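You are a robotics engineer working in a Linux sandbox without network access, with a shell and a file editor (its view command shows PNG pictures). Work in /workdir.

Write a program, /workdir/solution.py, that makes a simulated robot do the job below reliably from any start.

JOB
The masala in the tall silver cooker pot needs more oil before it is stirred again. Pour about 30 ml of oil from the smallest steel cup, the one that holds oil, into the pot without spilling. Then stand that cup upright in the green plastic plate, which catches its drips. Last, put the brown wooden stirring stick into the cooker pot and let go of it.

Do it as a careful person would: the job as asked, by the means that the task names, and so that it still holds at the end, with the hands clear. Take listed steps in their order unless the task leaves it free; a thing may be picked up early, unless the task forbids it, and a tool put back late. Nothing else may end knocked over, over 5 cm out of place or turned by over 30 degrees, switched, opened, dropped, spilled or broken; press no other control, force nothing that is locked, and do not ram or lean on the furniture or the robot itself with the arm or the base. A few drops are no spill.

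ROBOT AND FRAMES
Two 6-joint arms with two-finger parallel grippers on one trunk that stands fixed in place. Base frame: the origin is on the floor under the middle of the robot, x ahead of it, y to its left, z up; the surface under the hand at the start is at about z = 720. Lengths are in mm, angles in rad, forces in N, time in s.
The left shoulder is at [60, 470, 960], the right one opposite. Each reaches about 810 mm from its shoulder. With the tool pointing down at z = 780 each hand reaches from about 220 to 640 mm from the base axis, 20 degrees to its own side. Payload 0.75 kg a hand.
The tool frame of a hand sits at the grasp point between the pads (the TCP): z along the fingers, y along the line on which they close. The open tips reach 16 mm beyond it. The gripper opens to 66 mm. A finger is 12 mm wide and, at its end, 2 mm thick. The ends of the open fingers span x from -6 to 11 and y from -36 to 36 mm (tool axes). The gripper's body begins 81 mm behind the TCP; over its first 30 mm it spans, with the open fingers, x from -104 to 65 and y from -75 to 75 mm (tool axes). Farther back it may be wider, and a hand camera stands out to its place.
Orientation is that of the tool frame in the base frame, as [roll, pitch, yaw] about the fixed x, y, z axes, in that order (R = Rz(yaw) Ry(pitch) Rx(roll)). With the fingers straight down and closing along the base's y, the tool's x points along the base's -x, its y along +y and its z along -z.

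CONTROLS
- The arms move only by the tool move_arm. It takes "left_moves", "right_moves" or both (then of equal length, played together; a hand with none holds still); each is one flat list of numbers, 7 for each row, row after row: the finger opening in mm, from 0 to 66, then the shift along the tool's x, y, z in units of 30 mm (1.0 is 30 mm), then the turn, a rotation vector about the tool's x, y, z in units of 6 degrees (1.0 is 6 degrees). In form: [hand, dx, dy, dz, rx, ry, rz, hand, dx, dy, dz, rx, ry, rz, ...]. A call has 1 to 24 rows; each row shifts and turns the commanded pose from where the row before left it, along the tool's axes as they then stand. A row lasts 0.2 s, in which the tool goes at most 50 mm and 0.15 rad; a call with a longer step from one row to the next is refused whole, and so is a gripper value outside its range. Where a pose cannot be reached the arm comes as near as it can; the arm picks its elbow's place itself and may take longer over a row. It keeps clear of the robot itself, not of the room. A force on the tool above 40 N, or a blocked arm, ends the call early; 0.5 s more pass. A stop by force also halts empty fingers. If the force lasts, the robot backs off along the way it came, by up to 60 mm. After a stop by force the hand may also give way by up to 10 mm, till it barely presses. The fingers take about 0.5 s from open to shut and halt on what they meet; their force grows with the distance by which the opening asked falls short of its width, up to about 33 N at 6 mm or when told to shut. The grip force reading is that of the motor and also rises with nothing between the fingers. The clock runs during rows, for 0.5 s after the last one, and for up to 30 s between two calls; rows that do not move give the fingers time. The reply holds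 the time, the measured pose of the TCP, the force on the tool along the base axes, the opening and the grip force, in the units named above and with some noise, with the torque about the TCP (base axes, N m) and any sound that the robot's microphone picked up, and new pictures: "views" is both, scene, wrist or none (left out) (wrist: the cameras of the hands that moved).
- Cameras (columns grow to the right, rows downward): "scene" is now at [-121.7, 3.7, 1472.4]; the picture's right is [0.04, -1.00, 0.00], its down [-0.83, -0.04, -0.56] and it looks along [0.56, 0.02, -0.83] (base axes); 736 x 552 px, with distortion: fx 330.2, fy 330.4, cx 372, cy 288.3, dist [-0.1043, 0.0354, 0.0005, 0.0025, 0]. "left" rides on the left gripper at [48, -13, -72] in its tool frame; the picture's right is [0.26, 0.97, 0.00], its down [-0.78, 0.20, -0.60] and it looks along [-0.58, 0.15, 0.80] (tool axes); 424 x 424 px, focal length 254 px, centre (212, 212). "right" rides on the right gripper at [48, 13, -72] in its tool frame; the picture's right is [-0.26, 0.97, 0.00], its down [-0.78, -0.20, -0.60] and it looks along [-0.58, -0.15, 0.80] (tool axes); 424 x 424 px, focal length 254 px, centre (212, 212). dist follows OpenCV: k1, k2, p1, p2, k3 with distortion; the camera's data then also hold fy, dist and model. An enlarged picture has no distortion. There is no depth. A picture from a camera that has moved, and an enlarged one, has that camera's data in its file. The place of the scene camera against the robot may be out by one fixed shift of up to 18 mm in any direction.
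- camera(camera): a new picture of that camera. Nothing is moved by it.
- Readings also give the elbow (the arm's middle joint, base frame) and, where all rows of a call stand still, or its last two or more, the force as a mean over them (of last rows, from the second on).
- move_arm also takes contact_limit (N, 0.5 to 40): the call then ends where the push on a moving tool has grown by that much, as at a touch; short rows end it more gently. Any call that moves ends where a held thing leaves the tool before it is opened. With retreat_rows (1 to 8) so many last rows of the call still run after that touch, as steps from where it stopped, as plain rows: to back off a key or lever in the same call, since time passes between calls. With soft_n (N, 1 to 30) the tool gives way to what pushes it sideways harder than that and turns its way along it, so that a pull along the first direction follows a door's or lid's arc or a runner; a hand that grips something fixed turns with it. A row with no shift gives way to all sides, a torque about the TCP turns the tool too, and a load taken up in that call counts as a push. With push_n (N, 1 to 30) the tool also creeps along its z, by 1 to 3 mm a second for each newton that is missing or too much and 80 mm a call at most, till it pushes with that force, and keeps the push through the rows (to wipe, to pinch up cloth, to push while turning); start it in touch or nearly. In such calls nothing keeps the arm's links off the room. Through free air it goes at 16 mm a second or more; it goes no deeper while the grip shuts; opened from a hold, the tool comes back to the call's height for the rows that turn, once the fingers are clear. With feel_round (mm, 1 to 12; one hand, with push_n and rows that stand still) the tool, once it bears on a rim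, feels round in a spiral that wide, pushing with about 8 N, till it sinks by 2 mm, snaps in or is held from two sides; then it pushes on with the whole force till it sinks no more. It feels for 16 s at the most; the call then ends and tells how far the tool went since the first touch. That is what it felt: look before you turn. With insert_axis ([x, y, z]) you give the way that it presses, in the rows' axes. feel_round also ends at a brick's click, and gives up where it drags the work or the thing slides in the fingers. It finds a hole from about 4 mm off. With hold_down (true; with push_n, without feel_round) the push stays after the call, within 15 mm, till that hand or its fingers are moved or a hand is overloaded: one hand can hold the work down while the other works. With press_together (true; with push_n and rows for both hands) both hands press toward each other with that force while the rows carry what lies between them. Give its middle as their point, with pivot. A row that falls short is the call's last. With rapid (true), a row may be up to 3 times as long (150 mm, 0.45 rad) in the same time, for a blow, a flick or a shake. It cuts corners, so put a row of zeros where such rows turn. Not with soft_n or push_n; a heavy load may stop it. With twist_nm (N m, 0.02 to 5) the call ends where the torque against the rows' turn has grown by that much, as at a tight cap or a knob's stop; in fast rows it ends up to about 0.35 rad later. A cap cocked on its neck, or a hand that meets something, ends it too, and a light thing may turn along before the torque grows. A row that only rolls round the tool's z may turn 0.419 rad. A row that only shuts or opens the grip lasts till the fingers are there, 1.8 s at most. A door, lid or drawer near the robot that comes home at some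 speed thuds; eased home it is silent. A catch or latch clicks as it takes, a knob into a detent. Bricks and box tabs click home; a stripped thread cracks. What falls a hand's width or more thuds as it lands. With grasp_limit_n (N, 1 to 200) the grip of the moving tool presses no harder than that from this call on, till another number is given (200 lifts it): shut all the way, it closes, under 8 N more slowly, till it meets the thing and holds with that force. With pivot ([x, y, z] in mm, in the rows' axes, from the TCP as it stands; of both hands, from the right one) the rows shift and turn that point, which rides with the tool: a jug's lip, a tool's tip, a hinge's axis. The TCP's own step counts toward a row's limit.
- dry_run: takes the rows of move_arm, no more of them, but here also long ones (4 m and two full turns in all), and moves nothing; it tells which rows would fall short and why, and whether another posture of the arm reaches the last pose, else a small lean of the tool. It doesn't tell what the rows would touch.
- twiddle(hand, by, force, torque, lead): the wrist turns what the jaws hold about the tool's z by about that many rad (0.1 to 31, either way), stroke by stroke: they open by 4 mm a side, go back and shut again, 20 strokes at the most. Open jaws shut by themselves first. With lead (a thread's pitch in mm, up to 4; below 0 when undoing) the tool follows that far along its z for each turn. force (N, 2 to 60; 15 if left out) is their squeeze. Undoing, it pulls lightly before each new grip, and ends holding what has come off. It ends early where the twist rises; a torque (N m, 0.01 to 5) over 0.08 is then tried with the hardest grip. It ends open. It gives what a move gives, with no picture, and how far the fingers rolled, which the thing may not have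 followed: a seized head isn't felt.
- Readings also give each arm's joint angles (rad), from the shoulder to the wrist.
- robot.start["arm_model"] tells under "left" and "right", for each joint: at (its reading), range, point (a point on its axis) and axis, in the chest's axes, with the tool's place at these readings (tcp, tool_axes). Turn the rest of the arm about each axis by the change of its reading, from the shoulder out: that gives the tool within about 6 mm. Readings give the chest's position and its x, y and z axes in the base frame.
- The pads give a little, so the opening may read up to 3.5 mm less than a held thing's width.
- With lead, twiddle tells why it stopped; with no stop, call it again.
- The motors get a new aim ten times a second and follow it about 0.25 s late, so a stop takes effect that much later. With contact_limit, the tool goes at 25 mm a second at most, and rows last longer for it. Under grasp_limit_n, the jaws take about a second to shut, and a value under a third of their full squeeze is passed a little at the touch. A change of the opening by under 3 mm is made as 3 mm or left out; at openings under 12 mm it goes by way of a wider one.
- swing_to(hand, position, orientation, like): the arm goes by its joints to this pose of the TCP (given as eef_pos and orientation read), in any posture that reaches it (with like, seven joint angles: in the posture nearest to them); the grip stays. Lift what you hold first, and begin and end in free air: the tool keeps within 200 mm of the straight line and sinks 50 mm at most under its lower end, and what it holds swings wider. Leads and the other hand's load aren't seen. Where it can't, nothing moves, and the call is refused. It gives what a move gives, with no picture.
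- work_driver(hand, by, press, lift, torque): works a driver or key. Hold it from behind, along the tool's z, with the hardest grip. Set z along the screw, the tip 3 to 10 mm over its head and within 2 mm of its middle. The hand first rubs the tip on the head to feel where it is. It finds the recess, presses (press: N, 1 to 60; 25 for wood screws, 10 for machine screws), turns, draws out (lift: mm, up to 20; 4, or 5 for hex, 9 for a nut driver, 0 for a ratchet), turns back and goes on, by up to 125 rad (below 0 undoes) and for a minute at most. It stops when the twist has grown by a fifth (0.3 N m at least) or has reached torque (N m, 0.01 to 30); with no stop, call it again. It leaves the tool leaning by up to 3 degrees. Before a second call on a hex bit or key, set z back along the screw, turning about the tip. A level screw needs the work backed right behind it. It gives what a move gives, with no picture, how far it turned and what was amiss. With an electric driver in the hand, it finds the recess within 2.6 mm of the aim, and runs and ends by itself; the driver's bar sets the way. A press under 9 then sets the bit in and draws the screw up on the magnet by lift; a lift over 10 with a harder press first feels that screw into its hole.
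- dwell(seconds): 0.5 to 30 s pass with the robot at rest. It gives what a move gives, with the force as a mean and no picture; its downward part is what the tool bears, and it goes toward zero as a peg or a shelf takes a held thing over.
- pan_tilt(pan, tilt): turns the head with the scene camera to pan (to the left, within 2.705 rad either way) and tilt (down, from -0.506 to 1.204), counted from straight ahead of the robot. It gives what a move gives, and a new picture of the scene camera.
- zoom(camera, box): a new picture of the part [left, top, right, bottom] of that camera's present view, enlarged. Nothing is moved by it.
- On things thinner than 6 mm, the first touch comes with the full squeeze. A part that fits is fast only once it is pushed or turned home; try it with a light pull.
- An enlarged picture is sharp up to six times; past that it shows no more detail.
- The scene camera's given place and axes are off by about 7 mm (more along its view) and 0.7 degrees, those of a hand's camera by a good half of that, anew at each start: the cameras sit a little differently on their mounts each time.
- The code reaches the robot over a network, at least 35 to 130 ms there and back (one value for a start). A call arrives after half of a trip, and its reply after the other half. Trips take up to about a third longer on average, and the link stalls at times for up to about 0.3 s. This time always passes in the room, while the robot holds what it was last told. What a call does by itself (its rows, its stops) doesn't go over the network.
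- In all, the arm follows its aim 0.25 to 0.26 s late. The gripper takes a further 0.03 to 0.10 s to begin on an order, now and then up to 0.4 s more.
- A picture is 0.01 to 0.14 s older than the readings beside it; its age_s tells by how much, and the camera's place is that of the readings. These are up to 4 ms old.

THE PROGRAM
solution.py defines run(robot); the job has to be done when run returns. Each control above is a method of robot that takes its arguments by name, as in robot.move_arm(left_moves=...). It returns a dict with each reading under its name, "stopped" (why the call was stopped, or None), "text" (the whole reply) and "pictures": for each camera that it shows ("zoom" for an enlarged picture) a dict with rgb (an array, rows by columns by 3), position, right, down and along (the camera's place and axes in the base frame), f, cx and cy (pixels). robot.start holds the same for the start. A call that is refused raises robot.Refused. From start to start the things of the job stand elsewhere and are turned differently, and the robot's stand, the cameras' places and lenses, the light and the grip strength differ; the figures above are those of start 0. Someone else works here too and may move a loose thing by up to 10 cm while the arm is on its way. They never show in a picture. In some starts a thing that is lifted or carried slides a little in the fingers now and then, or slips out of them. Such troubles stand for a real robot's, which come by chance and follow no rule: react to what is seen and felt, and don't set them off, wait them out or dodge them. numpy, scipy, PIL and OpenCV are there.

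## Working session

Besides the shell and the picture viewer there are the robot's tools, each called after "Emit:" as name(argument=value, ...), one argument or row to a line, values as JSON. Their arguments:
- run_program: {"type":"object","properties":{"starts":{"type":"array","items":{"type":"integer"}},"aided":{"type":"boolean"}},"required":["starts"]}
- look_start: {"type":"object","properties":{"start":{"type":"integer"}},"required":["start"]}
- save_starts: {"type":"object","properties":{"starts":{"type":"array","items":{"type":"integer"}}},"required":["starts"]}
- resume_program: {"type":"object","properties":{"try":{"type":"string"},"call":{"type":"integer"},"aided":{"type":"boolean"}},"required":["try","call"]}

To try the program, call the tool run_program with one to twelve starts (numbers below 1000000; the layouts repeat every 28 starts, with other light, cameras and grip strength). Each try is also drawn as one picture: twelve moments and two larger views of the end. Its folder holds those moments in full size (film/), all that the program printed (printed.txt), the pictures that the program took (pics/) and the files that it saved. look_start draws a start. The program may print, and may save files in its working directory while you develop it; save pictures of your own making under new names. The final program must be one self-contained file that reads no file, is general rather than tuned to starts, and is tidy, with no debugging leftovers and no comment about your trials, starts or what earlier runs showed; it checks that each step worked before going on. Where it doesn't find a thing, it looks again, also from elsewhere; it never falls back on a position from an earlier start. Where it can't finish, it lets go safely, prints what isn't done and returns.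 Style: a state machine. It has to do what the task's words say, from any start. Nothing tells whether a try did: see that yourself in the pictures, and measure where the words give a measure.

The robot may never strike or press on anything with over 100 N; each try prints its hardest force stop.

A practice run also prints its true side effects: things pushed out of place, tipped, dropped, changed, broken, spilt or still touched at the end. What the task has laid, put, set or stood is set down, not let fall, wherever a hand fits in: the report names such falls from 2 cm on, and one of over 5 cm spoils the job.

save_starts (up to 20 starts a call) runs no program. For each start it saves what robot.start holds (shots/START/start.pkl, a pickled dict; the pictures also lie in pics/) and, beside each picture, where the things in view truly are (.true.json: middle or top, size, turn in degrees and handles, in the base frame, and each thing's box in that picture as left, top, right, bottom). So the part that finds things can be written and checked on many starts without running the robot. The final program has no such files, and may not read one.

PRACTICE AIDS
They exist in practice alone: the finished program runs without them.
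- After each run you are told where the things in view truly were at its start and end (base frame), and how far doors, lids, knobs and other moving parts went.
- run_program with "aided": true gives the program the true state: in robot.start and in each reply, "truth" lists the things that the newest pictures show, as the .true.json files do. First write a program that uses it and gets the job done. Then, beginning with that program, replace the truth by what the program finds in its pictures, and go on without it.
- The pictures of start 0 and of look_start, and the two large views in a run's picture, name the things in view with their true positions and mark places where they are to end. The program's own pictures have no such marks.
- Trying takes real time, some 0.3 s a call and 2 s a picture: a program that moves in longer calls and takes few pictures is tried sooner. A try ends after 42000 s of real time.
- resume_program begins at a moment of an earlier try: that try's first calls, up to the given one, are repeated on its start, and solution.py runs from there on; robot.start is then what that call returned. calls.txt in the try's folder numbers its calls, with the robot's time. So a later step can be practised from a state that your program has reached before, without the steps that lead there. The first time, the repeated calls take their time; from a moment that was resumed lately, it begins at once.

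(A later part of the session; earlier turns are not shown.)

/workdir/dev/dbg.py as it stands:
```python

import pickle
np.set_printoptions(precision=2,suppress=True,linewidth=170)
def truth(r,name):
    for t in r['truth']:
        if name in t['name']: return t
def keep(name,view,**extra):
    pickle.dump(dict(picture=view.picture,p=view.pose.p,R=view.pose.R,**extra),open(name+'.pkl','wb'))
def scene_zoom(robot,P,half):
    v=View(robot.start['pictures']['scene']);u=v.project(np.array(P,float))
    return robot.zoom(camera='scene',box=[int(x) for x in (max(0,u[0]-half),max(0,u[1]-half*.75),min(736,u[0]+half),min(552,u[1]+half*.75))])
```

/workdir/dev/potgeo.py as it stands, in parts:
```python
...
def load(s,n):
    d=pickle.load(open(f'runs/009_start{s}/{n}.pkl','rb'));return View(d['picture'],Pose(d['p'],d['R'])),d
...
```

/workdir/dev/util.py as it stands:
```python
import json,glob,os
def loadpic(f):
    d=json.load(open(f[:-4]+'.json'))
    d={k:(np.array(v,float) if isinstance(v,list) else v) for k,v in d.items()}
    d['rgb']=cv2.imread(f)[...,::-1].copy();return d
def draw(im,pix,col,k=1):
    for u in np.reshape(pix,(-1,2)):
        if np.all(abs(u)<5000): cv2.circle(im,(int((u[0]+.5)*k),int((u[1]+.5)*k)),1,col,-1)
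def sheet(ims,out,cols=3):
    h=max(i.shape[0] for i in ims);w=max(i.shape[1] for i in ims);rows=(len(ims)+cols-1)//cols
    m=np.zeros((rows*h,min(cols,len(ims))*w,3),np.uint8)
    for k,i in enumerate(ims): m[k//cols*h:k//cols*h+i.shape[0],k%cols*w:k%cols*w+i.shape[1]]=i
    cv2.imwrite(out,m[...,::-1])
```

```bash
cd /workdir && cat src/f_arm.py src/h_plans.py
```

```text
# ------------------------------------------------------------------ arms

JOINT_RANGE = np.array([[-3.054, 3.054], [-1.815, 1.222], [0.035, 3.107],
                        [-3.054, 3.054], [-1.833, 2.199], [-3.054, 3.054]])
UPPER_ARM, FOREARM, HAND_LENGTH, ELBOW_OFFSET = 305.9, 300.0, 200.0, 0.1974
FULL_OPEN, EASY_REACH, CLEAR_HEIGHT = 66.0, 582.0, TABLE + 220


class Setback(Exception):
    """A step has not worked."""


def polyline(*corners):
    return np.vstack([np.linspace(a, b, int(norm(np.subtract(a, b)) / 12) + 2) for a, b in zip(corners, corners[1:])])


def mirrored(points):
    return np.vstack([points, points * [1, -1, 1]])


# Edges of the hand in tool axes: the rail, the cameras on both sides of it, and the half-open fingers.
HAND_BODY = mirrored(np.vstack([
    polyline([27, 0, -81], [27, 75, -81], [-27, 75, -81], [-27, 0, -81]),
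    polyline([27, 75, -111], [-27, 75, -111]),
    polyline([52, 0, -67], [52, 28, -67], [69, 28, -84], [69, 0, -84]),
    polyline([-106, 0, -94], [-106, 23, -94], [-119, 23, -121], [-119, 0, -121]),
    polyline([-106, 23, -94], [-65, 23, -113])]))
HAND_FINGERS = mirrored(np.vstack([polyline([8, 23, 17], [28, 62, -81]), polyline([-2, 21, 17], [-32, 30, -70])]))


def finger_outline():
    """Points on the outline of the open fingers (tool axes), the outline's direction there, and the finger's side."""
    points, along, sides = [], [], []
    for side in (-1, 1):
        back, front = np.array([7.8, 33 * side, 17.1]), np.array([-1.95, 33 * side, 17.1])
        outer = back + [0, 2.5 * side, 0]
        back_edge, front_edge = np.array([0.208, 0.414 * side, -1]), np.array([-0.349, 0.095 * side, -1])
        for a, b, count in ((outer + 2 * back_edge, outer + 30 * back_edge, 30),
                            (0.9 * front + 0.1 * back, 0.15 * front + 0.85 * back, 8),
                            (front + 50 * front_edge, front + 2 * front_edge, 40)):
            points.append(np.linspace(a, b, count))
            along.append(np.tile(unit(b - a), (count, 1)))
            sides += [side] * count
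    return np.vstack(points), np.vstack(along), np.array(sides)


def fit_mount(picture, mount):
    """Where a hand camera truly sits in the tool frame, from the outline of the open fingers, and the share found."""
    points, along, sides = finger_outline()
    view = View(picture, mount)
    pixels = view.project(points)
    tangents = unit(view.project(points + along) - pixels)
    normals = np.stack([tangents[:, 1], -tangents[:, 0]], 1) * sides[:, None]
    down, right = np.gradient(gaussian_filter(view.channel("light"), 1.7))
    across = np.arange(-12.0, 12.1)
    best_score, x = -np.inf, np.zeros(6)
    for depth in np.arange(-13.5, 14, 1.5):
        shifts = np.stack([*np.meshgrid(across, across), np.full((len(across),) * 2, depth)], -1).reshape(-1, 3) @ mount.R.T
        u, v = np.moveaxis(np.clip(np.rint(view.project(points - shifts[:, None])), 0, view.size - 1).astype(int), -1, 0)
        score = np.clip(right[v, u] * normals[:, 0] + down[v, u] * normals[:, 1], -0.04, 0.04).mean(1)
        if score.max() > best_score:
            best_score, x[:3] = score.max(), shifts[score.argmax()]

    def outline(x):
        view.pose = Pose(mount.p + x[:3], turn(x[3:]) @ mount.R)
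        return view.project(points)

    for reach in (5, 3):
        found, good = view.edges("dark", outline(x), normals, reach)
        x = least_squares(lambda x: np.r_[np.sum((outline(x) - found) * normals, 1)[good], x[:3] / 10, deg(x[3:])],
                          x, loss="cauchy", f_scale=0.5, x_scale=[1, 1, 1, 0.01, 0.01, 0.01]).x
    share = np.mean(good & (abs(np.sum((outline(x) - found) * normals, 1)) < 1))
    return view.pose, share


class Arm:
    """One arm. Its poses are the motors' readings turned by `lean`, the error of orientation last seen.

    `offset` leads from the places that the scene camera gives to this arm's.
    """

    def __init__(self, robot, side):
        self.robot, self.side = robot, side
        self.sign = 1 if side == "right" else -1
        self.shoulder = np.array([60.0, -470.0 * self.sign, 960.0])
        self.rest = Pose(self.shoulder + [250, 0, 120], aim(0, np.pi / 2))
        self.lean, self.offset = np.eye(3), np.zeros(3)
        self.asked = FULL_OPEN
        self.note(robot.start)
        picture = robot.start["pictures"][side]
        self.given_mount = self.read.inverse() @ camera_pose(picture)
        self.mount, share = fit_mount(picture, self.given_mount)
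        log(side, "mount share", share, self.mount.p - self.given_mount.p)  #DBG
        if share < 0.5:
            self.mount = self.given_mount

    def note(self, reply):
        self.read = Pose(reply[self.side + "_eef_pos"],
                         Rotation.from_euler("xyz", reply[self.side + "_orientation"]).as_matrix())
        self.opening, self.force = reply[self.side + "_opening"], reply[self.side + "_force"]
        self.reply = reply  #DBG
        return reply["stopped"]

    @property
    def pose(self):
        return Pose(self.read.p, self.lean @ self.read.R)

    def as_read(self, pose):
        return Pose(pose.p, self.lean.T @ pose.R)

    def radial(self, point):
        return azimuth_of(point - self.shoulder)

    # Kinematics. The wrist is always bent the same way, so any two postures can be joined joint by joint.

    def solve(self, pose):
        """The joint angles that come nearest to a pose, and how much farther the arm could stretch."""
        pose = self.as_read(pose)
        wrist = pose.p - HAND_LENGTH * pose.axis - self.shoulder
        reach, heading = np.clip(norm(wrist), 20, UPPER_ARM + FOREARM - 0.1), azimuth_of(wrist)
        slope = np.arctan2(norm(wrist[:2]), wrist[2])
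        upper = slope - np.arccos((UPPER_ARM ** 2 + reach ** 2 - FOREARM ** 2) / (2 * UPPER_ARM * reach)) - ELBOW_OFFSET
        fore = slope + np.arccos((FOREARM ** 2 + reach ** 2 - UPPER_ARM ** 2) / (2 * FOREARM * reach))
        M = (about_z(heading) @ about_y(fore)).T @ pose.R
        joints = [heading, upper, fore - upper,
                  np.arctan2(M[1, 2], M[0, 2]), np.arccos(np.clip(M[2, 2], -1, 1)), np.arctan2(M[2, 1], -M[2, 0])]
        return np.array(joints), UPPER_ARM + FOREARM - norm(wrist)

    def pose_at(self, joints):
        heading, upper, elbow, twist, bend, roll = joints
        fore = about_z(heading) @ about_y(upper + elbow)
        R = fore @ about_z(twist) @ about_y(bend) @ about_z(roll)
        elbow_place = self.shoulder + UPPER_ARM * about_z(heading) @ about_y(upper + ELBOW_OFFSET) @ UP
        return Pose(elbow_place + FOREARM * fore[:, 2] + HAND_LENGTH * R[:, 2], self.lean @ R)

    def raised(self, pose, height):
        """The pose at that height, drawn toward the shoulder if it would be out of easy reach."""
        pose = pose.shifted((height - pose.p[2]) * UP)
        wrist = pose.p - HAND_LENGTH * pose.axis - self.shoulder
        excess = norm(wrist[:2]) - np.sqrt(max(EASY_REACH ** 2 - wrist[2] ** 2, 0))
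        return pose.shifted(-max(excess, 0) * level(azimuth_of(wrist)))

    def ease(self, poses, things, load=None):
        """How well the arm can go straight through the poses: 1 with room to spare, below 0 if it cannot.

        things holds (kind, pose) for what stands about, and load the points of a held thing in tool axes.
        """
        path = [a.toward(b, share) for a, b in zip(poses, poses[1:]) for share in (0, 1 / 3, 2 / 3)] + [poses[-1]]
        joints, stretch = (np.array(part) for part in zip(*map(self.solve, path)))
        if np.any(abs(np.diff(joints, axis=0)) > np.pi):
            return -9.0
        body = np.array([pose.to_outer(HAND_BODY) for pose in path])
        whole = np.vstack([HAND_BODY, HAND_FINGERS] + ([] if load is None else [load]))
        whole = np.array([pose.to_outer(whole) for pose in path])
        rooms = [np.min(joints - JOINT_RANGE[:, 0]) / rad(14), np.min(JOINT_RANGE[:, 1] - joints) / rad(14),
                 (joints[:, 4].min() - rad(6)) / rad(16), (stretch.min() - 3) / 20, (body[..., 2].min() - TABLE - 5) / 25]
        rooms += [kind.distance(pose, whole).min() / kind.berth for kind, pose in things]
        return min(*rooms, 1.0)

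    # Looking

    def look(self):
        picture = self.robot.camera(camera=self.side)["pictures"][self.side]
        self.read = camera_pose(picture) @ self.given_mount.inverse()
        return View(picture, self.pose @ self.mount)

    def viewpoint(self, target, distance):
        """The steepest pose in easy reach from which the hand camera sees a target that far off, past the fingertips."""
        sight = self.mount.R @ unit(np.array([0, -0.25, 1]))
        for dip in rad(np.arange(95, 50, -5)):
            R = aim(self.radial(target) + self.sign * 0.2, dip)
            pose = Pose(target - R @ (self.mount.p + distance * sight), R)
            if norm(pose.p - HAND_LENGTH * pose.axis - self.shoulder) < EASY_REACH:
                break
        return self.raised(pose, pose.p[2])

    def set_vertical(self, direction):
        """Correct `lean` so that a direction known to be vertical is so."""
        self.lean = shortest_turn(self.lean.T @ direction, UP)

    def set_upright(self, thing):
        """Correct `lean` by a thing that stands upright; gives the thing's corrected place."""
        in_hand = self.pose.inverse() @ thing
        self.set_vertical(thing.axis)
        return Pose((self.pose @ in_hand).p)

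    # Moving

    def follow(self, poses, **options):
        """Play one row for each pose."""
        rows, last = [], self.read
        for pose in map(self.as_read, poses):
            step = last.inverse() @ pose
            rows += [self.asked, *(step.p / 30), *(deg(turn_vector(step.R)) / 6)]
            last = pose
        for first in range(0, len(rows), 24 * 7):
            moves = [float(value) for value in rows[first:first + 24 * 7]]
            stopped = self.note(self.robot.move_arm(**{self.side + "_moves": moves}, **options))
            if stopped:
                log("STOPPED", stopped, self.reply[self.side + "_force"], self.read.p)  #DBG
                raise Setback(f"the {self.side} arm was stopped: {stopped}")

    def move(self, *poses, step=30.0, swing=0.09):
        """Go through the poses on straight lines, easing in and out, by at most step and swing a row."""
        stations = [self.pose, *poses]
        gaps = [a.gap(b) for a, b in zip(stations, stations[1:])]
        marks = np.cumsum([0] + [max(shift / step, angle / swing, 1e-6) for shift, angle in gaps])
        count = int(np.ceil(marks[-1])) + (2 if marks[-1] > 0.5 else 0)
        pace = np.minimum(np.minimum(np.arange(1, count + 1), np.arange(count, 0, -1)), 2.2)
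        pace = np.cumsum(pace) / pace.sum() * marks[-1]
        legs = np.minimum(np.searchsorted(marks, pace), len(gaps)) - 1
        self.follow([stations[k].toward(stations[k + 1], (mark - marks[k]) / (marks[k + 1] - marks[k]))
                     for k, mark in zip(legs, pace)])

    def travel(self, pose, step=40.0, load=None):
        """Go to a pose joint by joint, which never winds the wrist against its stops.

        load holds points of a held thing in tool axes; the hand rises as needed to keep them above what stands about.
        """
        poses = [self.pose_at(joints) for joints in np.linspace(self.solve(self.pose)[0], self.solve(pose)[0], 25)[1:]]
        if load is not None:
            lifts = [CLEAR_HEIGHT - 35 - pose.to_outer(load)[:, 2].min() for pose in poses]
            poses = [self.raised(pose, pose.p[2] + lift) if lift > 0 else pose for pose, lift in zip(poses, lifts)]
        self.move(*poses, step=step, swing=0.12)

    def settle(self, pose, within, axes=np.eye(3), **speed):
        """Go to a pose, and make up for the joints' friction along those axes where the miss is not within bounds."""
        for _ in range(5):
            shift, angle = self.pose.gap(pose)
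            miss = (pose.p - self.pose.p) @ axes
            miss[abs(miss) < within] = 0
            if shift > 12 or angle > rad(2):
                self.move(pose, **speed)
            elif miss.any():
                self.move(self.pose.shifted(axes @ miss), **speed)
            else:
                return

    def touch_down(self, pose, depth):
        """Sink along the vertical through a pose, by at most depth, until something bears the hand.

        The joints' friction reads as a force too, so the force is taken against what was read while sinking freely.
        """
        lowest, stride, behind, free = self.pose.p[2] - depth, 3.0, 0.0, []
        while self.pose.p[2] > lowest:
            here = self.pose
            aside = (pose.p - here.p) * [1, 1, 0]
            self.move(here.shifted((aside if norm(aside) > 5 else 0) - stride * UP), step=3)
            sunk = here.p[2] - self.pose.p[2]
            log("touch", self.pose.p, sunk, self.reply[self.side + "_force"])  #DBG
            behind = max(behind + stride - sunk, 0)
            if sunk > 0.8 * stride and self.force[2] < 20:
                behind = 0.0
                free.append(self.force[2])
            elif self.force[2] > (np.median(free) + 7 if free else 19) or behind > (12 if free else 35):
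                self.move(self.pose.shifted(min(behind / 2, stride) * UP), step=3)
                return
        raise Setback(f"the {self.side} hand has met nothing on its way down")

    def grip(self, opening, rows, squeeze=200.0):
        self.asked = opening
        self.follow([self.pose] * rows, grasp_limit_n=squeeze)

    def wait(self, seconds):
        self.note(self.robot.dwell(seconds=seconds))

    def park(self):
        """Rise, and leave the scene camera a free view of the counter."""
        if self.pose.gap(self.rest)[0] > 40:
            self.rise()
            self.travel(self.rest)

    def rise(self):
        if self.pose.p[2] < CLEAR_HEIGHT - 20:
            self.move(self.raised(self.pose, CLEAR_HEIGHT))

    def back_out(self, distance):
        self.move(self.pose.shifted(-distance * self.pose.axis), step=15)


# ------------------------------------------------------------------ plans

def merit(option):
    ease, cost, _ = option
    return ease - cost - (ease < 0)


def best_of(options, what):
    """The best plan out of (ease, cost, plan)."""
    ease, _, plan = max(options, key=merit)
    log("plan", what, "ease", ease, "cost", _)  #DBG
    if ease < 0:
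        raise Setback(f"there is no safe way to {what}")
    return plan


def overhang(pose, limit):
    """How far the hand's body reaches beyond a line toward the crowded back of the counter."""
    return max(pose.to_outer(HAND_BODY)[:, 0].max() - limit, 0)


# The cup is held low on its wall, from behind and above, with the hand camera looking into it.
CUP_GRIP = Pose([-8, 0, 26], aim(0, rad(50), np.pi))
CUP_APPROACH = ((30, 150), (40, 85), (35, 55), (17, 25), (0, 0))
CARRY_HEIGHT = TABLE + POT.height + 50


def cup_grip(cup, heading, back=0.0, up=0.0):
    return Pose(cup.p - back * level(heading) + up * UP, about_z(heading)) @ CUP_GRIP


def plan_cup_heading(arm, cup, things):
    """The best heading for the hand to take or leave the cup at a place."""
    def plans():
        for offset in range(8, 65, 4):
            heading = arm.radial(cup.p) + rad(offset)
            path = [cup_grip(cup, heading, *stage) for stage in CUP_APPROACH]
            path.append(arm.raised(path[-1], CARRY_HEIGHT + CUP_GRIP.p[2]))
            yield arm.ease(path, things), abs(offset - 28) / 100 + overhang(path[-2], max(cup.p[0] + 30, 480)) / 60, heading

    return best_of(plans(), "reach the cup's place")


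class Tipping:
    """Tips the held cup about a spot over the pot, toward the side that the hand leaves free."""

    def __init__(self, arm, pot, nearer, higher, lip, offset):
        radial = arm.radial(pot.p)
        self.spot = pot.p + (POT.height + higher) * UP - nearer * level(radial)
        self.lip, self.heading = lip, radial + offset

    def cup(self, tilt):
        R = turn(tilt * np.cross(UP, level(self.lip)))
        R = about_z(self.heading - azimuth_of(R @ CUP_GRIP.axis)) @ R
        return Pose(self.spot - 38 * R[:, 2], R)


def plan_tipping(arm, pot, steepest):
    def plans():
        for nearer, higher, lip, offset in product((15, 30), (60, 78), (55, 68, 80), (14, 20, 28, 36)):
            tipping = Tipping(arm, pot, nearer, higher, rad(lip), rad(offset))
            path = [tipping.cup(tilt) @ CUP_GRIP for tilt in np.linspace(0, steepest, 5)]
            cost = (nearer - 15) / 150 + (higher - 60) / 150 + (lip - 55) / 150 + abs(offset - 20) / 150
            yield arm.ease(path, [(POT, pot)]), cost, tipping

    return best_of(plans(), "pour into the pot")


# Ways for the stick into the pot and poses to leave it in, as (pitch in degrees, back, up).
ENTRIES = (((40, 0, 155), (40, 0, 80), (37, 0, 30)),
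           ((55, -10, 150), (55, -18, 70), (52, -18, 10)),
           ((72, -25, 150), (72, -45, 70), (68, -40, 8)),
           ((8, 50, 160), (36, 30, 75), (38, 0, 45)))
RESTS = ((31, 0, -3), (36, 0, -3))
STICK_APPROACH = (110, 50, 22)


def stick_grip(stick, along, pitch, side, flip):
    """The hand with its fingertips on the counter round the handle, along from the stick's middle.

    It leans back over the handle by pitch and aside by side; flip puts the hand camera on the blade's side.
    """
    R = about_x(side) @ about_y(pitch) @ about_x(np.pi) @ about_z(np.pi * flip)
    sunk = -min((R @ [x, y, 17.1])[2] for x in (-2, 8) for y in (-8, 8))
    tips = R @ FINGERTIPS
    return stick @ Pose([along - tips[0], -tips[1], sunk - STICK.height / 2], R)


def entry_plans(arm, pot, in_hand, at_rest, turns):
    """Ways to lay the stick into the pot, as (ease, cost, poses of the stick).

    It enters as it is held now; the pot's floor then swings it in the fingers to be held as at_rest.
    """
    handle_forward = in_hand.R[0, 0] < 0
    for (rank, entry), (grade, rest), offset in product(enumerate(ENTRIES), enumerate(RESTS), turns):
        azimuth = arm.radial(pot.p) + rad(offset) + (0 if handle_forward else np.pi)
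        poses = [STICK.in_pot(pot, azimuth, rad(pitch), back, up) for pitch, back, up in (*entry, rest)]
        path = [pose @ in_hand.inverse() for pose in poses[:-1]] + [poses[-1] @ at_rest.inverse()]
        ends = np.array([pose.to_outer(polyline([-100, 0, 0], [100, 0, 0])) for pose in poses[:-1]])
        ease = min(arm.ease(path, [(POT, pot)]), POT.distance(pot, ends).min() / 8)
        yield ease, rank / 20 + grade / 3 + abs(offset) / 200, poses


def plan_entry(arm, pot, in_hand, at_rest):
    return best_of(entry_plans(arm, pot, in_hand, at_rest, range(-165, 166, 15)), "lay the stick into the pot")


def stick_grips(arm, stick, pot, places):
    """Ways to take the stick at these places along it, as (ease, cost, grip); see stick_grip."""
    for along, pitch, side, flip in product(places, range(-24, 46, 6), (0, -10, 10), (0, 1)):
        grip = (along, rad(pitch), rad(side), flip)
        pose = stick_grip(stick, *grip)
        ease = arm.ease([pose.shifted(-STICK_APPROACH[0] * pose.axis), pose], [(POT, pot)])
        cost = abs(along - places[0]) / 100 + abs(pitch - (0 if flip else 30)) / 300 + abs(side) / 30 + 0.15 * flip
        yield ease, cost + overhang(pose, 600) / 500, grip


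def plan_stick_grip(arm, stick, pot):
    """The grip that suits both taking the stick and laying it into the pot, or None if the pot is in the way."""
    def with_entry(ease, cost, grip):
        in_hand = stick_grip(stick, *grip).inverse() @ stick
        entry_ease, entry_cost, _ = max(entry_plans(arm, pot, in_hand, in_hand, (0, -45, 45, -135, 135)), key=merit)
        return min(ease, entry_ease), cost + entry_cost, grip

    grips = sorted(stick_grips(arm, stick, pot, (68, 80)), key=merit)[-40:]
    if grips[-1][0] < 0.6 and norm(stick.to_outer([68, 0, 0]) - pot.p) < 2 * POT.radius:
        return None
    return best_of([with_entry(*option) for option in grips], "take the stick")
```

```bash
cd /workdir && cat dev/pp.sh; cat dev/cupslip.sh; grep -n "held cup" runs/013_start11/printed.txt | cut -c1-200 | head -50; sed -n '/===== PLACE_CUP/,/===== LOOK_IN/p' runs/013_start11/printed.txt | cut -c1-220
```

```text
#!/bin/bash
# short print of a run
grep -v "recognise\|^locate cooker\|^locate green" runs/$1/printed.txt | sed 's/TRUE //; s/np.float64//g' | cut -c1-190 | sed -n "${2:-1},${3:-400}p"
#!/bin/bash
for r in "$@"; do echo $r; grep "held cup\|^=====\|tipped" runs/$r/printed.txt | sed -n '/TAKE_CUP/,/LOOK_IN/p' | python3 -c "
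import sys,re
last=None
for l in sys.stdin:
    if l.startswith('held'):
        v=[float(x) for x in re.findall(r'-?\d+\.?\d*(?:e-?\d+)?',l.split('open')[1])]
        if last is None or abs(v[1]-last[1])+abs(v[3]-last[3])>1.5: print('(o%.1f x%.1f z%.1f p%.1f)'%(v[0],v[1],v[3],v[5]),end=' ');last=v
    elif l.startswith('tipped'): print('T',end=' ')
    else: print(l.split()[1],l.split()[2][:-3],end=' ')
print()"; done
23:held cup [0.74 1.   1.  ] moved 3.00 0.16 open 51.90 [-1.5  3.4 -1.3] [ 0.13  0.37 -0.03]
24:held cup [0.74 1.   1.  ] moved 0.39 0.97 open 51.70 [-1.4  3.2 -1. ] [-0.53 -0.34 -0.03]
25:held cup [0.62 1.   1.  ] moved 1.99 1.58 open 50.80 [-3.2  2.6 -0.7] [-1.4  0.9 -0. ]
30:held cup [0.58 1.   1.  ] moved 0.69 1.01 open 50.80 [-2.7  2.2 -0.7] [-1.9  0.1 -0. ]
36:held cup [0.58 1.   1.  ] moved 0.52 0.76 open 50.80 [-2.7  2.5 -0.7] [-1.6  0.2 -0. ]
41:held cup [0.57 1.   1.  ] moved 0.50 0.74 open 50.80 [-2.7  2.5 -0.7] [-1.6  0.2 -0. ]
43:held cup [0.51 1.   0.27] moved 0.28 0.36 open 50.80 [-3.1  2.9 -0.7] [-1.   0.8 -0. ]
44:held cup [0.47 0.99 0.09] moved 0.25 0.33 open 50.80 [-3.   2.8 -0.6] [-1.1  0.7 -0. ]
46:held cup [0.53 1.   1.  ] moved 0.29 0.40 open 50.80 [-3.1  2.9 -0.7] [-1.   0.7 -0. ]
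51:held cup [0.5  1.   0.11] moved 0.34 0.45 open 50.80 [-3.1  2.9 -0.7] [-0.91  0.85 -0.03]
52:held cup [0.44 1.   0.22] moved 0.19 0.23 open 50.80 [-3.3  2.8 -0.6] [-1.1  1.  -0. ]
54:held cup [0.56 1.   1.  ] moved 0.22 0.26 open 50.80 [-3.1  2.8 -0.7] [-1.1  0.8 -0. ]
59:held cup [0.49 1.   0.07] moved 0.36 0.38 open 50.80 [-2.9  2.7 -0.7] [-1.3  0.5 -0. ]
60:held cup [0.42 1.   0.2 ] moved 0.15 0.12 open 50.80 [-3.2  2.7 -0.6] [-1.2  0.9 -0. ]
62:held cup [0.57 1.   1.  ] moved 0.21 0.22 open 50.80 [-3.1  2.8 -0.6] [-1.1  0.8 -0. ]
69:held cup [0.64 1.   1.  ] moved 0.29 0.33 open 50.80 [-3.2  2.9 -0.6] [-1.   0.9 -0. ]
74:held cup [0.66 1.   1.  ] moved 0.30 0.36 open 50.80 [-3.2  2.9 -0.6] [-1.  1. -0.]
===== PLACE_CUP 114.20
green plate recognise [ 304.5 -280.2  709.8] 0.14 [1.]
locate green plate [ 298.7 -276.4  720. ] TRUE [304.0, -283.0, 729.0] yaw -23.0 tilt 0 z [720.0, 739.0]
plan reach the cup's place ease 0.96 cost 0.00
held cup [0.64 1.   1.  ] moved 0.29 0.33 open 50.80 [-3.2  2.9 -0.6] [-1.   0.9 -0. ]
oil cup recognise [ 296.8 -286.2  780.7] 5.36 [0.6  0.7  0.17]
green plate recognise [ 304.5 -280.2  709.8] 0.11 [0.74]
locate green plate [ 298.7 -276.5  720. ] TRUE [304.0, -283.0, 729.0] yaw -23.0 tilt 0 z [720.0, 739.0]
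over green plate offset [15.  -2.7  0. ] True 2.80
held cup [0.66 1.   1.  ] moved 0.30 0.36 open 50.80 [-3.2  2.9 -0.6] [-1.  1. -0.]
gauge 20.33 0.80 5.47 TRUE [295.0, -284.0, 828.0] yaw -142.0 tilt 6 z [793.0, 863.0] [ 312.  -279.6  794.1]
touch [ 314.3 -285.1  769.9] 2.30 [1.8, -0.7, 6.7]
touch [ 312.4 -285.2  766.6] 3.30 [-1.3, -1.3, 8.1]
touch [ 310.6 -285.6  761.6] 5.00 [-5.7, -2.9, 9.0]
touch [ 310.5 -285.4  760.1] 1.50 [-4.6, -0.6, 8.8]
touch [ 310.7 -286.5  756.3] 3.80 [-7.3, -1.2, 9.6]
touch [ 310.2 -286.3  753.2] 3.10 [-6.6, -2.0, 10.2]
touch [ 310.7 -286.5  751.1] 2.10 [-5.3, -1.9, 10.2]
touch [ 310.  -286.4  748.1] 3.00 [-6.8, -2.6, 9.9]
touch [ 311.  -285.3  746.1] 2.00 [-7.7, -5.4, 12.9]
touch [ 311.7 -284.9  745.7] 0.40 [-8.2, -3.5, 16.7]
set down [ 311.2 -278.6  719.2] 0.34 TRUE [287.0, -278.0, 756.0] yaw -140.0 tilt 2 z [723.0, 789.0]
===== CHECK_CUP 145.90
oil cup recognise [ 293.7 -284.   704. ] 0.29 [0.67 0.87 0.29]
locate oil cup [ 284.4 -277.3  720. ] TRUE [287.0, -283.0, 755.0] yaw -145.0 tilt 0 z [724.0, 786.0]
green plate recognise [ 308.  -284.5  710.3] 0.16 [1.]
locate green plate [ 302.5 -280.8  720. ] TRUE [308.0, -287.0, 729.0] yaw -24.0 tilt 0 z [720.0, 739.0]
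===== LOOK_IN_POT 152.50
```

```bash
cd /workdir && grep -n "held cup" runs/013_start4/printed.txt | cut -c1-200 | head -50; grep -n "held cup" runs/013_start1/printed.txt | cut -c1-200 | head -50;  sed -n '/===== PLACE_CUP/,/===== CHECK/p' runs/013_start4/printed.txt | cut -c1-220
```

```text
23:held cup [0.94 0.82 1.  ] moved 2.75 0.28 open 51.40 [-0.7  2.2  2.1] [-0.23  0.2  -0.43]
24:held cup [0.91 0.82 1.  ] moved 0.17 0.36 open 51.40 [-0.6  2.3  2.2] [-0.07 -0.13 -0.43]
25:held cup [0.91 0.83 1.  ] moved 14.93 3.82 open 53.30 [ -4.5   4.  -12.2] [ 2.7  2.7 -0.7]
30:held cup [0.81 0.77 1.  ] moved 0.99 1.23 open 53.30 [ -3.8   3.3 -12.3] [ 1.8  1.8 -0.7]
36:held cup [0.73 0.74 1.  ] moved 0.68 0.85 open 53.30 [ -4.4   3.7 -12.2] [ 2.3  2.5 -0.7]
41:held cup [0.7  0.77 1.  ] moved 0.35 0.44 open 53.30 [ -4.    3.6 -12.3] [ 2.2  2.1 -0.7]
43:held cup [0.56 0.96 0.43] moved 1.76 2.20 open 53.30 [ -5.5   3.2 -11.9] [ 1.8  4.  -0.7]
44:held cup [0.54 0.81 0.3 ] moved 1.28 1.46 open 53.30 [ -4.4   3.7 -12.2] [ 2.3  2.6 -0.7]
46:held cup [0.81 0.74 1.  ] moved 0.11 0.07 open 53.30 [ -4.5   3.7 -12.2] [ 2.3  2.7 -0.7]
51:held cup [0.51 0.91 0.33] moved 0.28 0.39 open 53.30 [ -4.6   3.9 -12.2] [ 2.6  2.9 -0.7]
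52:held cup [0.58 0.78 0.41] moved 0.13 0.17 open 53.00 [ -4.3   3.6 -12.2] [ 2.3  2.5 -0.7]
54:held cup [0.81 0.74 1.  ] moved 0.14 0.16 open 53.00 [ -4.5   3.6 -12.2] [ 2.2  2.8 -0.7]
61:held cup [0.82 0.78 1.  ] moved 0.16 0.26 open 53.00 [ -4.6   3.6 -12.2] [ 2.2  2.8 -0.7]
67:held cup [0.89 0.77 1.  ] moved 0.28 0.38 open 53.00 [ -4.7   3.6 -12.1] [ 2.2  3.  -0.7]
72:held cup [0.88 0.77 1.  ] moved 0.27 0.36 open 53.00 [ -4.7   3.6 -12.1] [ 2.2  3.  -0.7]
31:held cup [0.72 0.67 0.9 ] moved 2.75 0.64 open 53.10 [0.6 0.1 3.9] [-0.19 -0.37 -0.03]
32:held cup [0.72 0.69 0.92] moved 0.15 0.50 open 53.10 [0.7 0.1 4. ] [-0.26 -0.87 -0.03]
33:held cup [0.62 0.7  1.  ] moved 0.12 0.25 open 53.10 [0.5 0.1 4. ] [-0.25 -0.62 -0.03]
38:held cup [0.53 0.66 1.  ] moved 1.32 1.08 open 52.70 [-0.6 -0.5  4.2] [-1.2 -0.7 -0. ]
44:held cup [0.44 0.66 1.  ] moved 1.31 0.76 open 52.70 [-0.7 -0.2  4.2] [-0.89 -0.68 -0.03]
49:held cup [0.46 0.67 1.  ] moved 1.35 0.62 open 52.70 [-0.7 -0.2  4.2] [-0.77 -0.6  -0.03]
51:held cup [0.33 0.87 0.3 ] moved 1.04 0.89 open 52.70 [-0.4 -0.2  4.2] [-0.83 -0.99 -0.03]
52:held cup [0.38 0.73 0.49] moved 1.20 0.60 open 52.70 [-0.6 -0.1  4.2] [-0.61 -0.79 -0.03]
54:held cup [0.61 0.69 1.  ] moved 1.21 0.50 open 52.70 [-0.6  0.   4.1] [-0.55 -0.71 -0.03]
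59:held cup [0.41 0.87 0.41] moved 1.16 0.59 open 52.70 [-0.5 -0.1  4.2] [-0.63 -0.75 -0.03]
60:held cup [0.38 0.71 0.5 ] moved 1.21 0.49 open 52.70 [-0.6  0.   4.3] [-0.51 -0.75 -0.03]
62:held cup [0.61 0.68 1.  ] moved 1.24 0.44 open 52.70 [-0.6  0.   4.2] [-0.58 -0.58 -0.03]
69:held cup [0.68 0.87 0.99] moved 3.22 1.23 open 51.80 [-2.6 -0.   3.8] [-1.4 -0.7 -0.2]
74:held cup [0.69 0.86 0.99] moved 0.09 0.11 open 51.80 [-2.7  0.   3.8] [-1.3 -0.6 -0.2]
===== PLACE_CUP 96.70
green plate recognise [ 374.4 -313.4  714.4] 0.10 [1.]
locate green plate [ 370.7 -311.1  720. ] TRUE [382.0, -319.0, 729.0] yaw -79.0 tilt 0 z [720.0, 739.0]
plan reach the cup's place ease 0.96 cost 0.00
held cup [0.82 0.78 1.  ] moved 0.16 0.26 open 53.00 [ -4.6   3.6 -12.2] [ 2.2  2.8 -0.7]
oil cup recognise [ 358.3 -327.3  783.4] 4.59 [0.59 0.67 0.1 ]
green plate recognise [ 374.1 -313.3  714.8] 0.15 [0.77]
locate green plate [ 370.7 -311.1  720. ] TRUE [382.0, -319.0, 729.0] yaw -79.0 tilt 0 z [720.0, 739.0]
over green plate offset [10.8  5.9  0. ] True 19.49
plan reach the cup's place ease 0.96 cost 0.00
held cup [0.89 0.77 1.  ] moved 0.28 0.38 open 53.00 [ -4.7   3.6 -12.1] [ 2.2  3.  -0.7]
oil cup recognise [ 373.4 -319.8  789.9] 4.55 [0.79 0.62 0.09]
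green plate recognise [ 374.2 -313.3  714.6] 0.24 [0.78]
locate green plate [ 370.7 -311.   720. ] TRUE [382.0, -319.0, 729.0] yaw -79.0 tilt 0 z [720.0, 739.0]
over green plate offset [13.4  4.7  0. ] True 2.83
held cup [0.88 0.77 1.  ] moved 0.27 0.36 open 53.00 [ -4.7   3.6 -12.1] [ 2.2  3.  -0.7]
gauge 18.52 0.96 6.45 TRUE [378.0, -320.0, 832.0] yaw 2.0 tilt 5 z [796.0, 867.0] [ 384.6 -307.5  795.4]
touch [ 382.  -310.6  778.9] 4.80 [-3.1, -0.4, 7.8]
touch [ 381.7 -311.   776.4] 2.50 [-1.9, 0.1, 7.9]
touch [ 382.2 -312.7  774.1] 2.30 [-1.5, 0.4, 5.6]
touch [ 381.7 -313.   771.3] 2.80 [-2.0, -1.9, 8.2]
touch [ 381.8 -312.4  769. ] 2.30 [-2.3, -0.9, 6.8]
touch [ 381.2 -312.4  765.8] 3.20 [-3.8, -1.7, 8.2]
touch [ 380.5 -312.3  762.2] 3.60 [-6.0, -0.1, 8.9]
touch [ 381.1 -311.9  760.1] 2.10 [-6.2, -0.9, 11.0]
touch [ 381.7 -311.1  758.8] 1.30 [-7.4, -2.7, 14.4]
touch [ 382.2 -311.1  757.2] 1.60 [-5.7, -2.1, 13.4]
touch [ 382.2 -310.3  754.5] 2.70 [-6.0, 0.2, 13.3]
touch [ 383.  -310.3  752.2] 2.30 [-6.2, -1.8, 13.7]
touch [ 383.2 -310.   749.7] 2.50 [-7.2, 0.7, 12.7]
touch [ 383.4 -310.1  746.5] 3.20 [-5.5, -0.5, 12.9]
touch [ 383.8 -309.8  744. ] 2.50 [-5.0, -1.1, 15.7]
touch [ 384.3 -309.6  743.6] 0.40 [-7.5, -2.0, 20.7]
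set down [ 386.5 -304.   705.6] 1.54 TRUE [374.0, -318.0, 755.0] yaw 4.0 tilt 0 z [724.0, 786.0]
===== CHECK_CUP 137.50
```

```bash
cd /workdir && ls runs/013_start11/pics | grep right | tail -8; tail -60 runs/013_start11/calls.txt | cut -c1-120 | head -5; grep -n "camera" runs/013_start11/calls.txt | sed -n 20,45p | cut -c1-100
```

```text
080_right.json
080_right.png
085_right.json
085_right.png
090_right.json
090_right.png
097_right.json
097_right.png
102 157.8 s camera
103 161.3 s move_arm
104 161.4 s zoom
105 161.5 s zoom
106 161.7 s camera
59:59 91.2 s camera
62:62 96.5 s camera
65:65 105.2 s camera
69:69 114.3 s camera
73:73 121.0 s camera
79:79 126.4 s camera
102:102 157.8 s camera
106:106 161.7 s camera
110:110 169.1 s camera
114:114 177.8 s camera
116:116 179.7 s camera
119:119 182.2 s camera
131:131 194.3 s camera
133:133 197.0 s camera
138:138 203.4 s camera
139:139 203.9 s camera
141:141 209.0 s camera
145:145 212.2 s camera
146:146 212.4 s camera
148:148 214.7 s camera
150:150 216.8 s camera
152:152 219.1 s camera
159:159 230.0 s camera
```

```bash
cd /workdir && python3 -c "
from PIL import Image
import glob
fs=[sorted(glob.glob('runs/013_start%d/pics/*right.png'%s))[-1] for s in (1,11,4)]
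im=Image.new('RGB',(424*3,424))
for i,f in enumerate(fs): im.paste(Image.open(f),(424*i,0))
im.save('dev/tmp.png'); print(fs)"
```

```text
['runs/013_start1/pics/100_right.png', 'runs/013_start11/pics/097_right.png', 'runs/013_start4/pics/092_right.png']
```

View /workdir/dev/tmp.png

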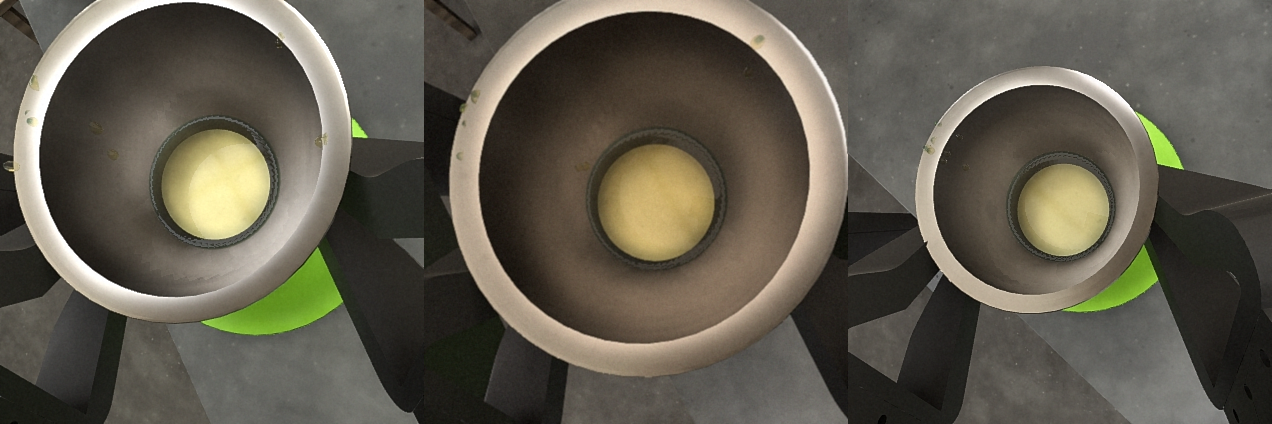

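```bash
cd /workdir && python3 -c "
import json,glob
for s in (0,3,9):
    f=sorted(glob.glob('shots/%d/**/*scene*.true.json'%s,recursive=True))[0]
    d=json.load(open(f))
    d=d if isinstance(d,list) else d.get('things',d)
    print(s)
    for t in d: print('  ',t['name'],t.get('centre'),t.get('size'))
"; ls dev shots | head -80
```

```text
0
   small oil cup [477.0, -335.0, 751.0] [66.0, 66.0, 62.0]
   pressure cooker pot [430.0, 0.0, 788.0] [220.0, 220.0, 135.0]
   green plastic plate [327.0, -276.0, 729.0] [160.0, 160.0, 19.0]
   wooden stirring stick [504.0, 217.0, 724.0] [200.0, 24.0, 9.0]
   blue jar lid [648.0, -39.0, 838.0] [81.0, 81.0, 28.0]
3
   small oil cup [486.0, -175.0, 751.0] [66.0, 66.0, 62.0]
   pressure cooker pot [386.0, 50.0, 788.0] [220.0, 220.0, 135.0]
   green plastic plate [323.0, -268.0, 729.0] [160.0, 160.0, 19.0]
   wooden stirring stick [387.0, 285.0, 724.0] [200.0, 24.0, 9.0]
   blue jar lid [648.0, -39.0, 838.0] [81.0, 81.0, 28.0]
9
   small oil cup [470.0, -268.0, 751.0] [66.0, 66.0, 62.0]
   pressure cooker pot [316.0, 24.0, 788.0] [220.0, 220.0, 135.0]
   green plastic plate [299.0, -209.0, 729.0] [160.0, 160.0, 19.0]
   wooden stirring stick [298.0, 277.0, 724.0] [200.0, 24.0, 9.0]
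   blue jar lid [648.0, -89.0, 838.0] [81.0, 81.0, 28.0]
dev:
a.png
b.png
cupgeo.py
cupgeo2.py
cupslip.sh
dbg.py
det1.py
det2.py
det3.py
det4.py
e1.py
e2.py
e3.py
e4.py
ed.py
fc.pkl
fing.py
fingcal.py
fric.py
held1.py
lib.py
list.py
load.py
m0.png
m12.png
m24.png
mont.py
p1_base.py
p2_oil.py
plan1.py
plan2.py
potgeo.py
pp.sh
ring1.py
ring2.py
showfit.py
side.py
src_v1
tmp.png
util.py
v0.png
v1.png
v2.png

shots:
0
1
10
11
12
13
14
15
16
17
18
19
2
20
21
22
23
24
25
26
27
3
4
5
6
7
8
9
```

View /workdir/start0/pics/000_scene.png

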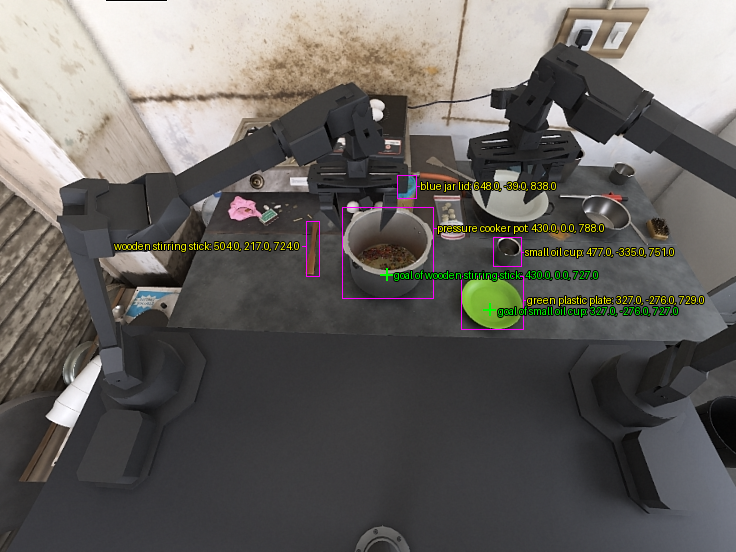

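```bash
cd /workdir && for r in runs/01[1-3]*; do echo $r; grep "standing cup" $r/printed.txt | sed 's/TRUE.*//' | cut -d'[' -f3 | tr '\n' ' '; echo; done; cat dev/load.py; cat dev/ed.py
```

```text
runs/011_start20
0.93 0.6  0.76]  0.69 0.67 0.64]  0.53 0.8  0.63]  0.57 0.87 0.67]  0.76 0.84 1.  ]  0.79 0.86 0.96]  0.67 0.9  1.  ]  
runs/011_start22
0.89 0.71 0.87]  0.82 0.73 0.71]  0.8  0.8  0.71]  0.87 0.79 0.76]  0.84 0.8  0.77]  0.81 0.77 1.  ]  0.92 0.76 1.  ]  0.93 0.76 1.  ]  0.93 1.   1.  ]  0.76 0.98 1.  ]  0.96 1.   1.  ]  
runs/011_start4
0.99 0.83 0.91]  0.89 0.94 0.63]  0.88 1.   0.66]  0.97 0.92 1.  ]  0.98 0.82 1.  ]  
runs/012_start1
0.99 0.59 1.  ]  0.93 0.8  0.62]  0.82 0.82 0.58]  0.83 0.87 0.72]  0.88 0.88 0.72]  0.79 0.88 0.79]  0.86 0.82 0.96]  0.68 0.67 0.99]  
runs/012_start11
1.   0.79 1.  ]  0.87 0.76 0.71]  0.8  0.91 0.7 ]  0.98 0.84 1.  ]  0.93 0.86 1.  ]  0.79 0.84 1.  ]  0.76 0.9  1.  ]  0.71 1.   1.  ]  
runs/012_start22
0.88 0.69 0.87]  0.83 0.78 0.69]  0.87 0.79 0.77]  0.9  0.74 1.  ]  0.92 1.   1.  ]  
runs/012_start4
0.99 0.84 0.87]  0.86 0.91 0.64]  0.9  0.98 0.63]  0.91 0.94 0.91]  0.99 0.82 1.  ]  
runs/013_start1
1.  0.6 1. ]  0.91 0.8  0.66]  0.64 0.83 0.56]  0.88 0.82 0.62]  0.88 0.83 0.62]  0.79 0.86 0.69]  0.88 0.87 0.71]  0.8  0.83 0.99]  0.76 0.78 0.91]  
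runs/013_start11
0.98 0.82 1.  ]  0.84 0.74 0.69]  0.8  0.93 0.69]  0.97 0.93 0.99]  0.67 0.89 1.  ]  
runs/013_start4
0.98 0.86 0.89]  0.93 0.89 0.63]  0.83 0.98 0.62]  0.93 0.96 0.88]  0.94 0.83 1.  ]  
import glob as _g, pickle, json
def log(*a): print('   ',*a)
for _f in sorted(_g.glob('/workdir/src/[a-h]_*.py')): exec(compile(open(_f).read(),_f,'exec'))
exec(open('/workdir/dev/dbg.py').read());exec(open('/workdir/dev/util.py').read())
def sub(path, old, new, count=1):
    s=open(path).read()
    assert s.count(old)>=1, (path, old[:60])
    open(path,'w').write(s.replace(old,new,count))
def cut(path, start, end, new):
    s=open(path).read();a=s.index(start);b=s.index(end,a+1) if end else len(s)
    open(path,'w').write(s[:a]+new+s[b:])
```

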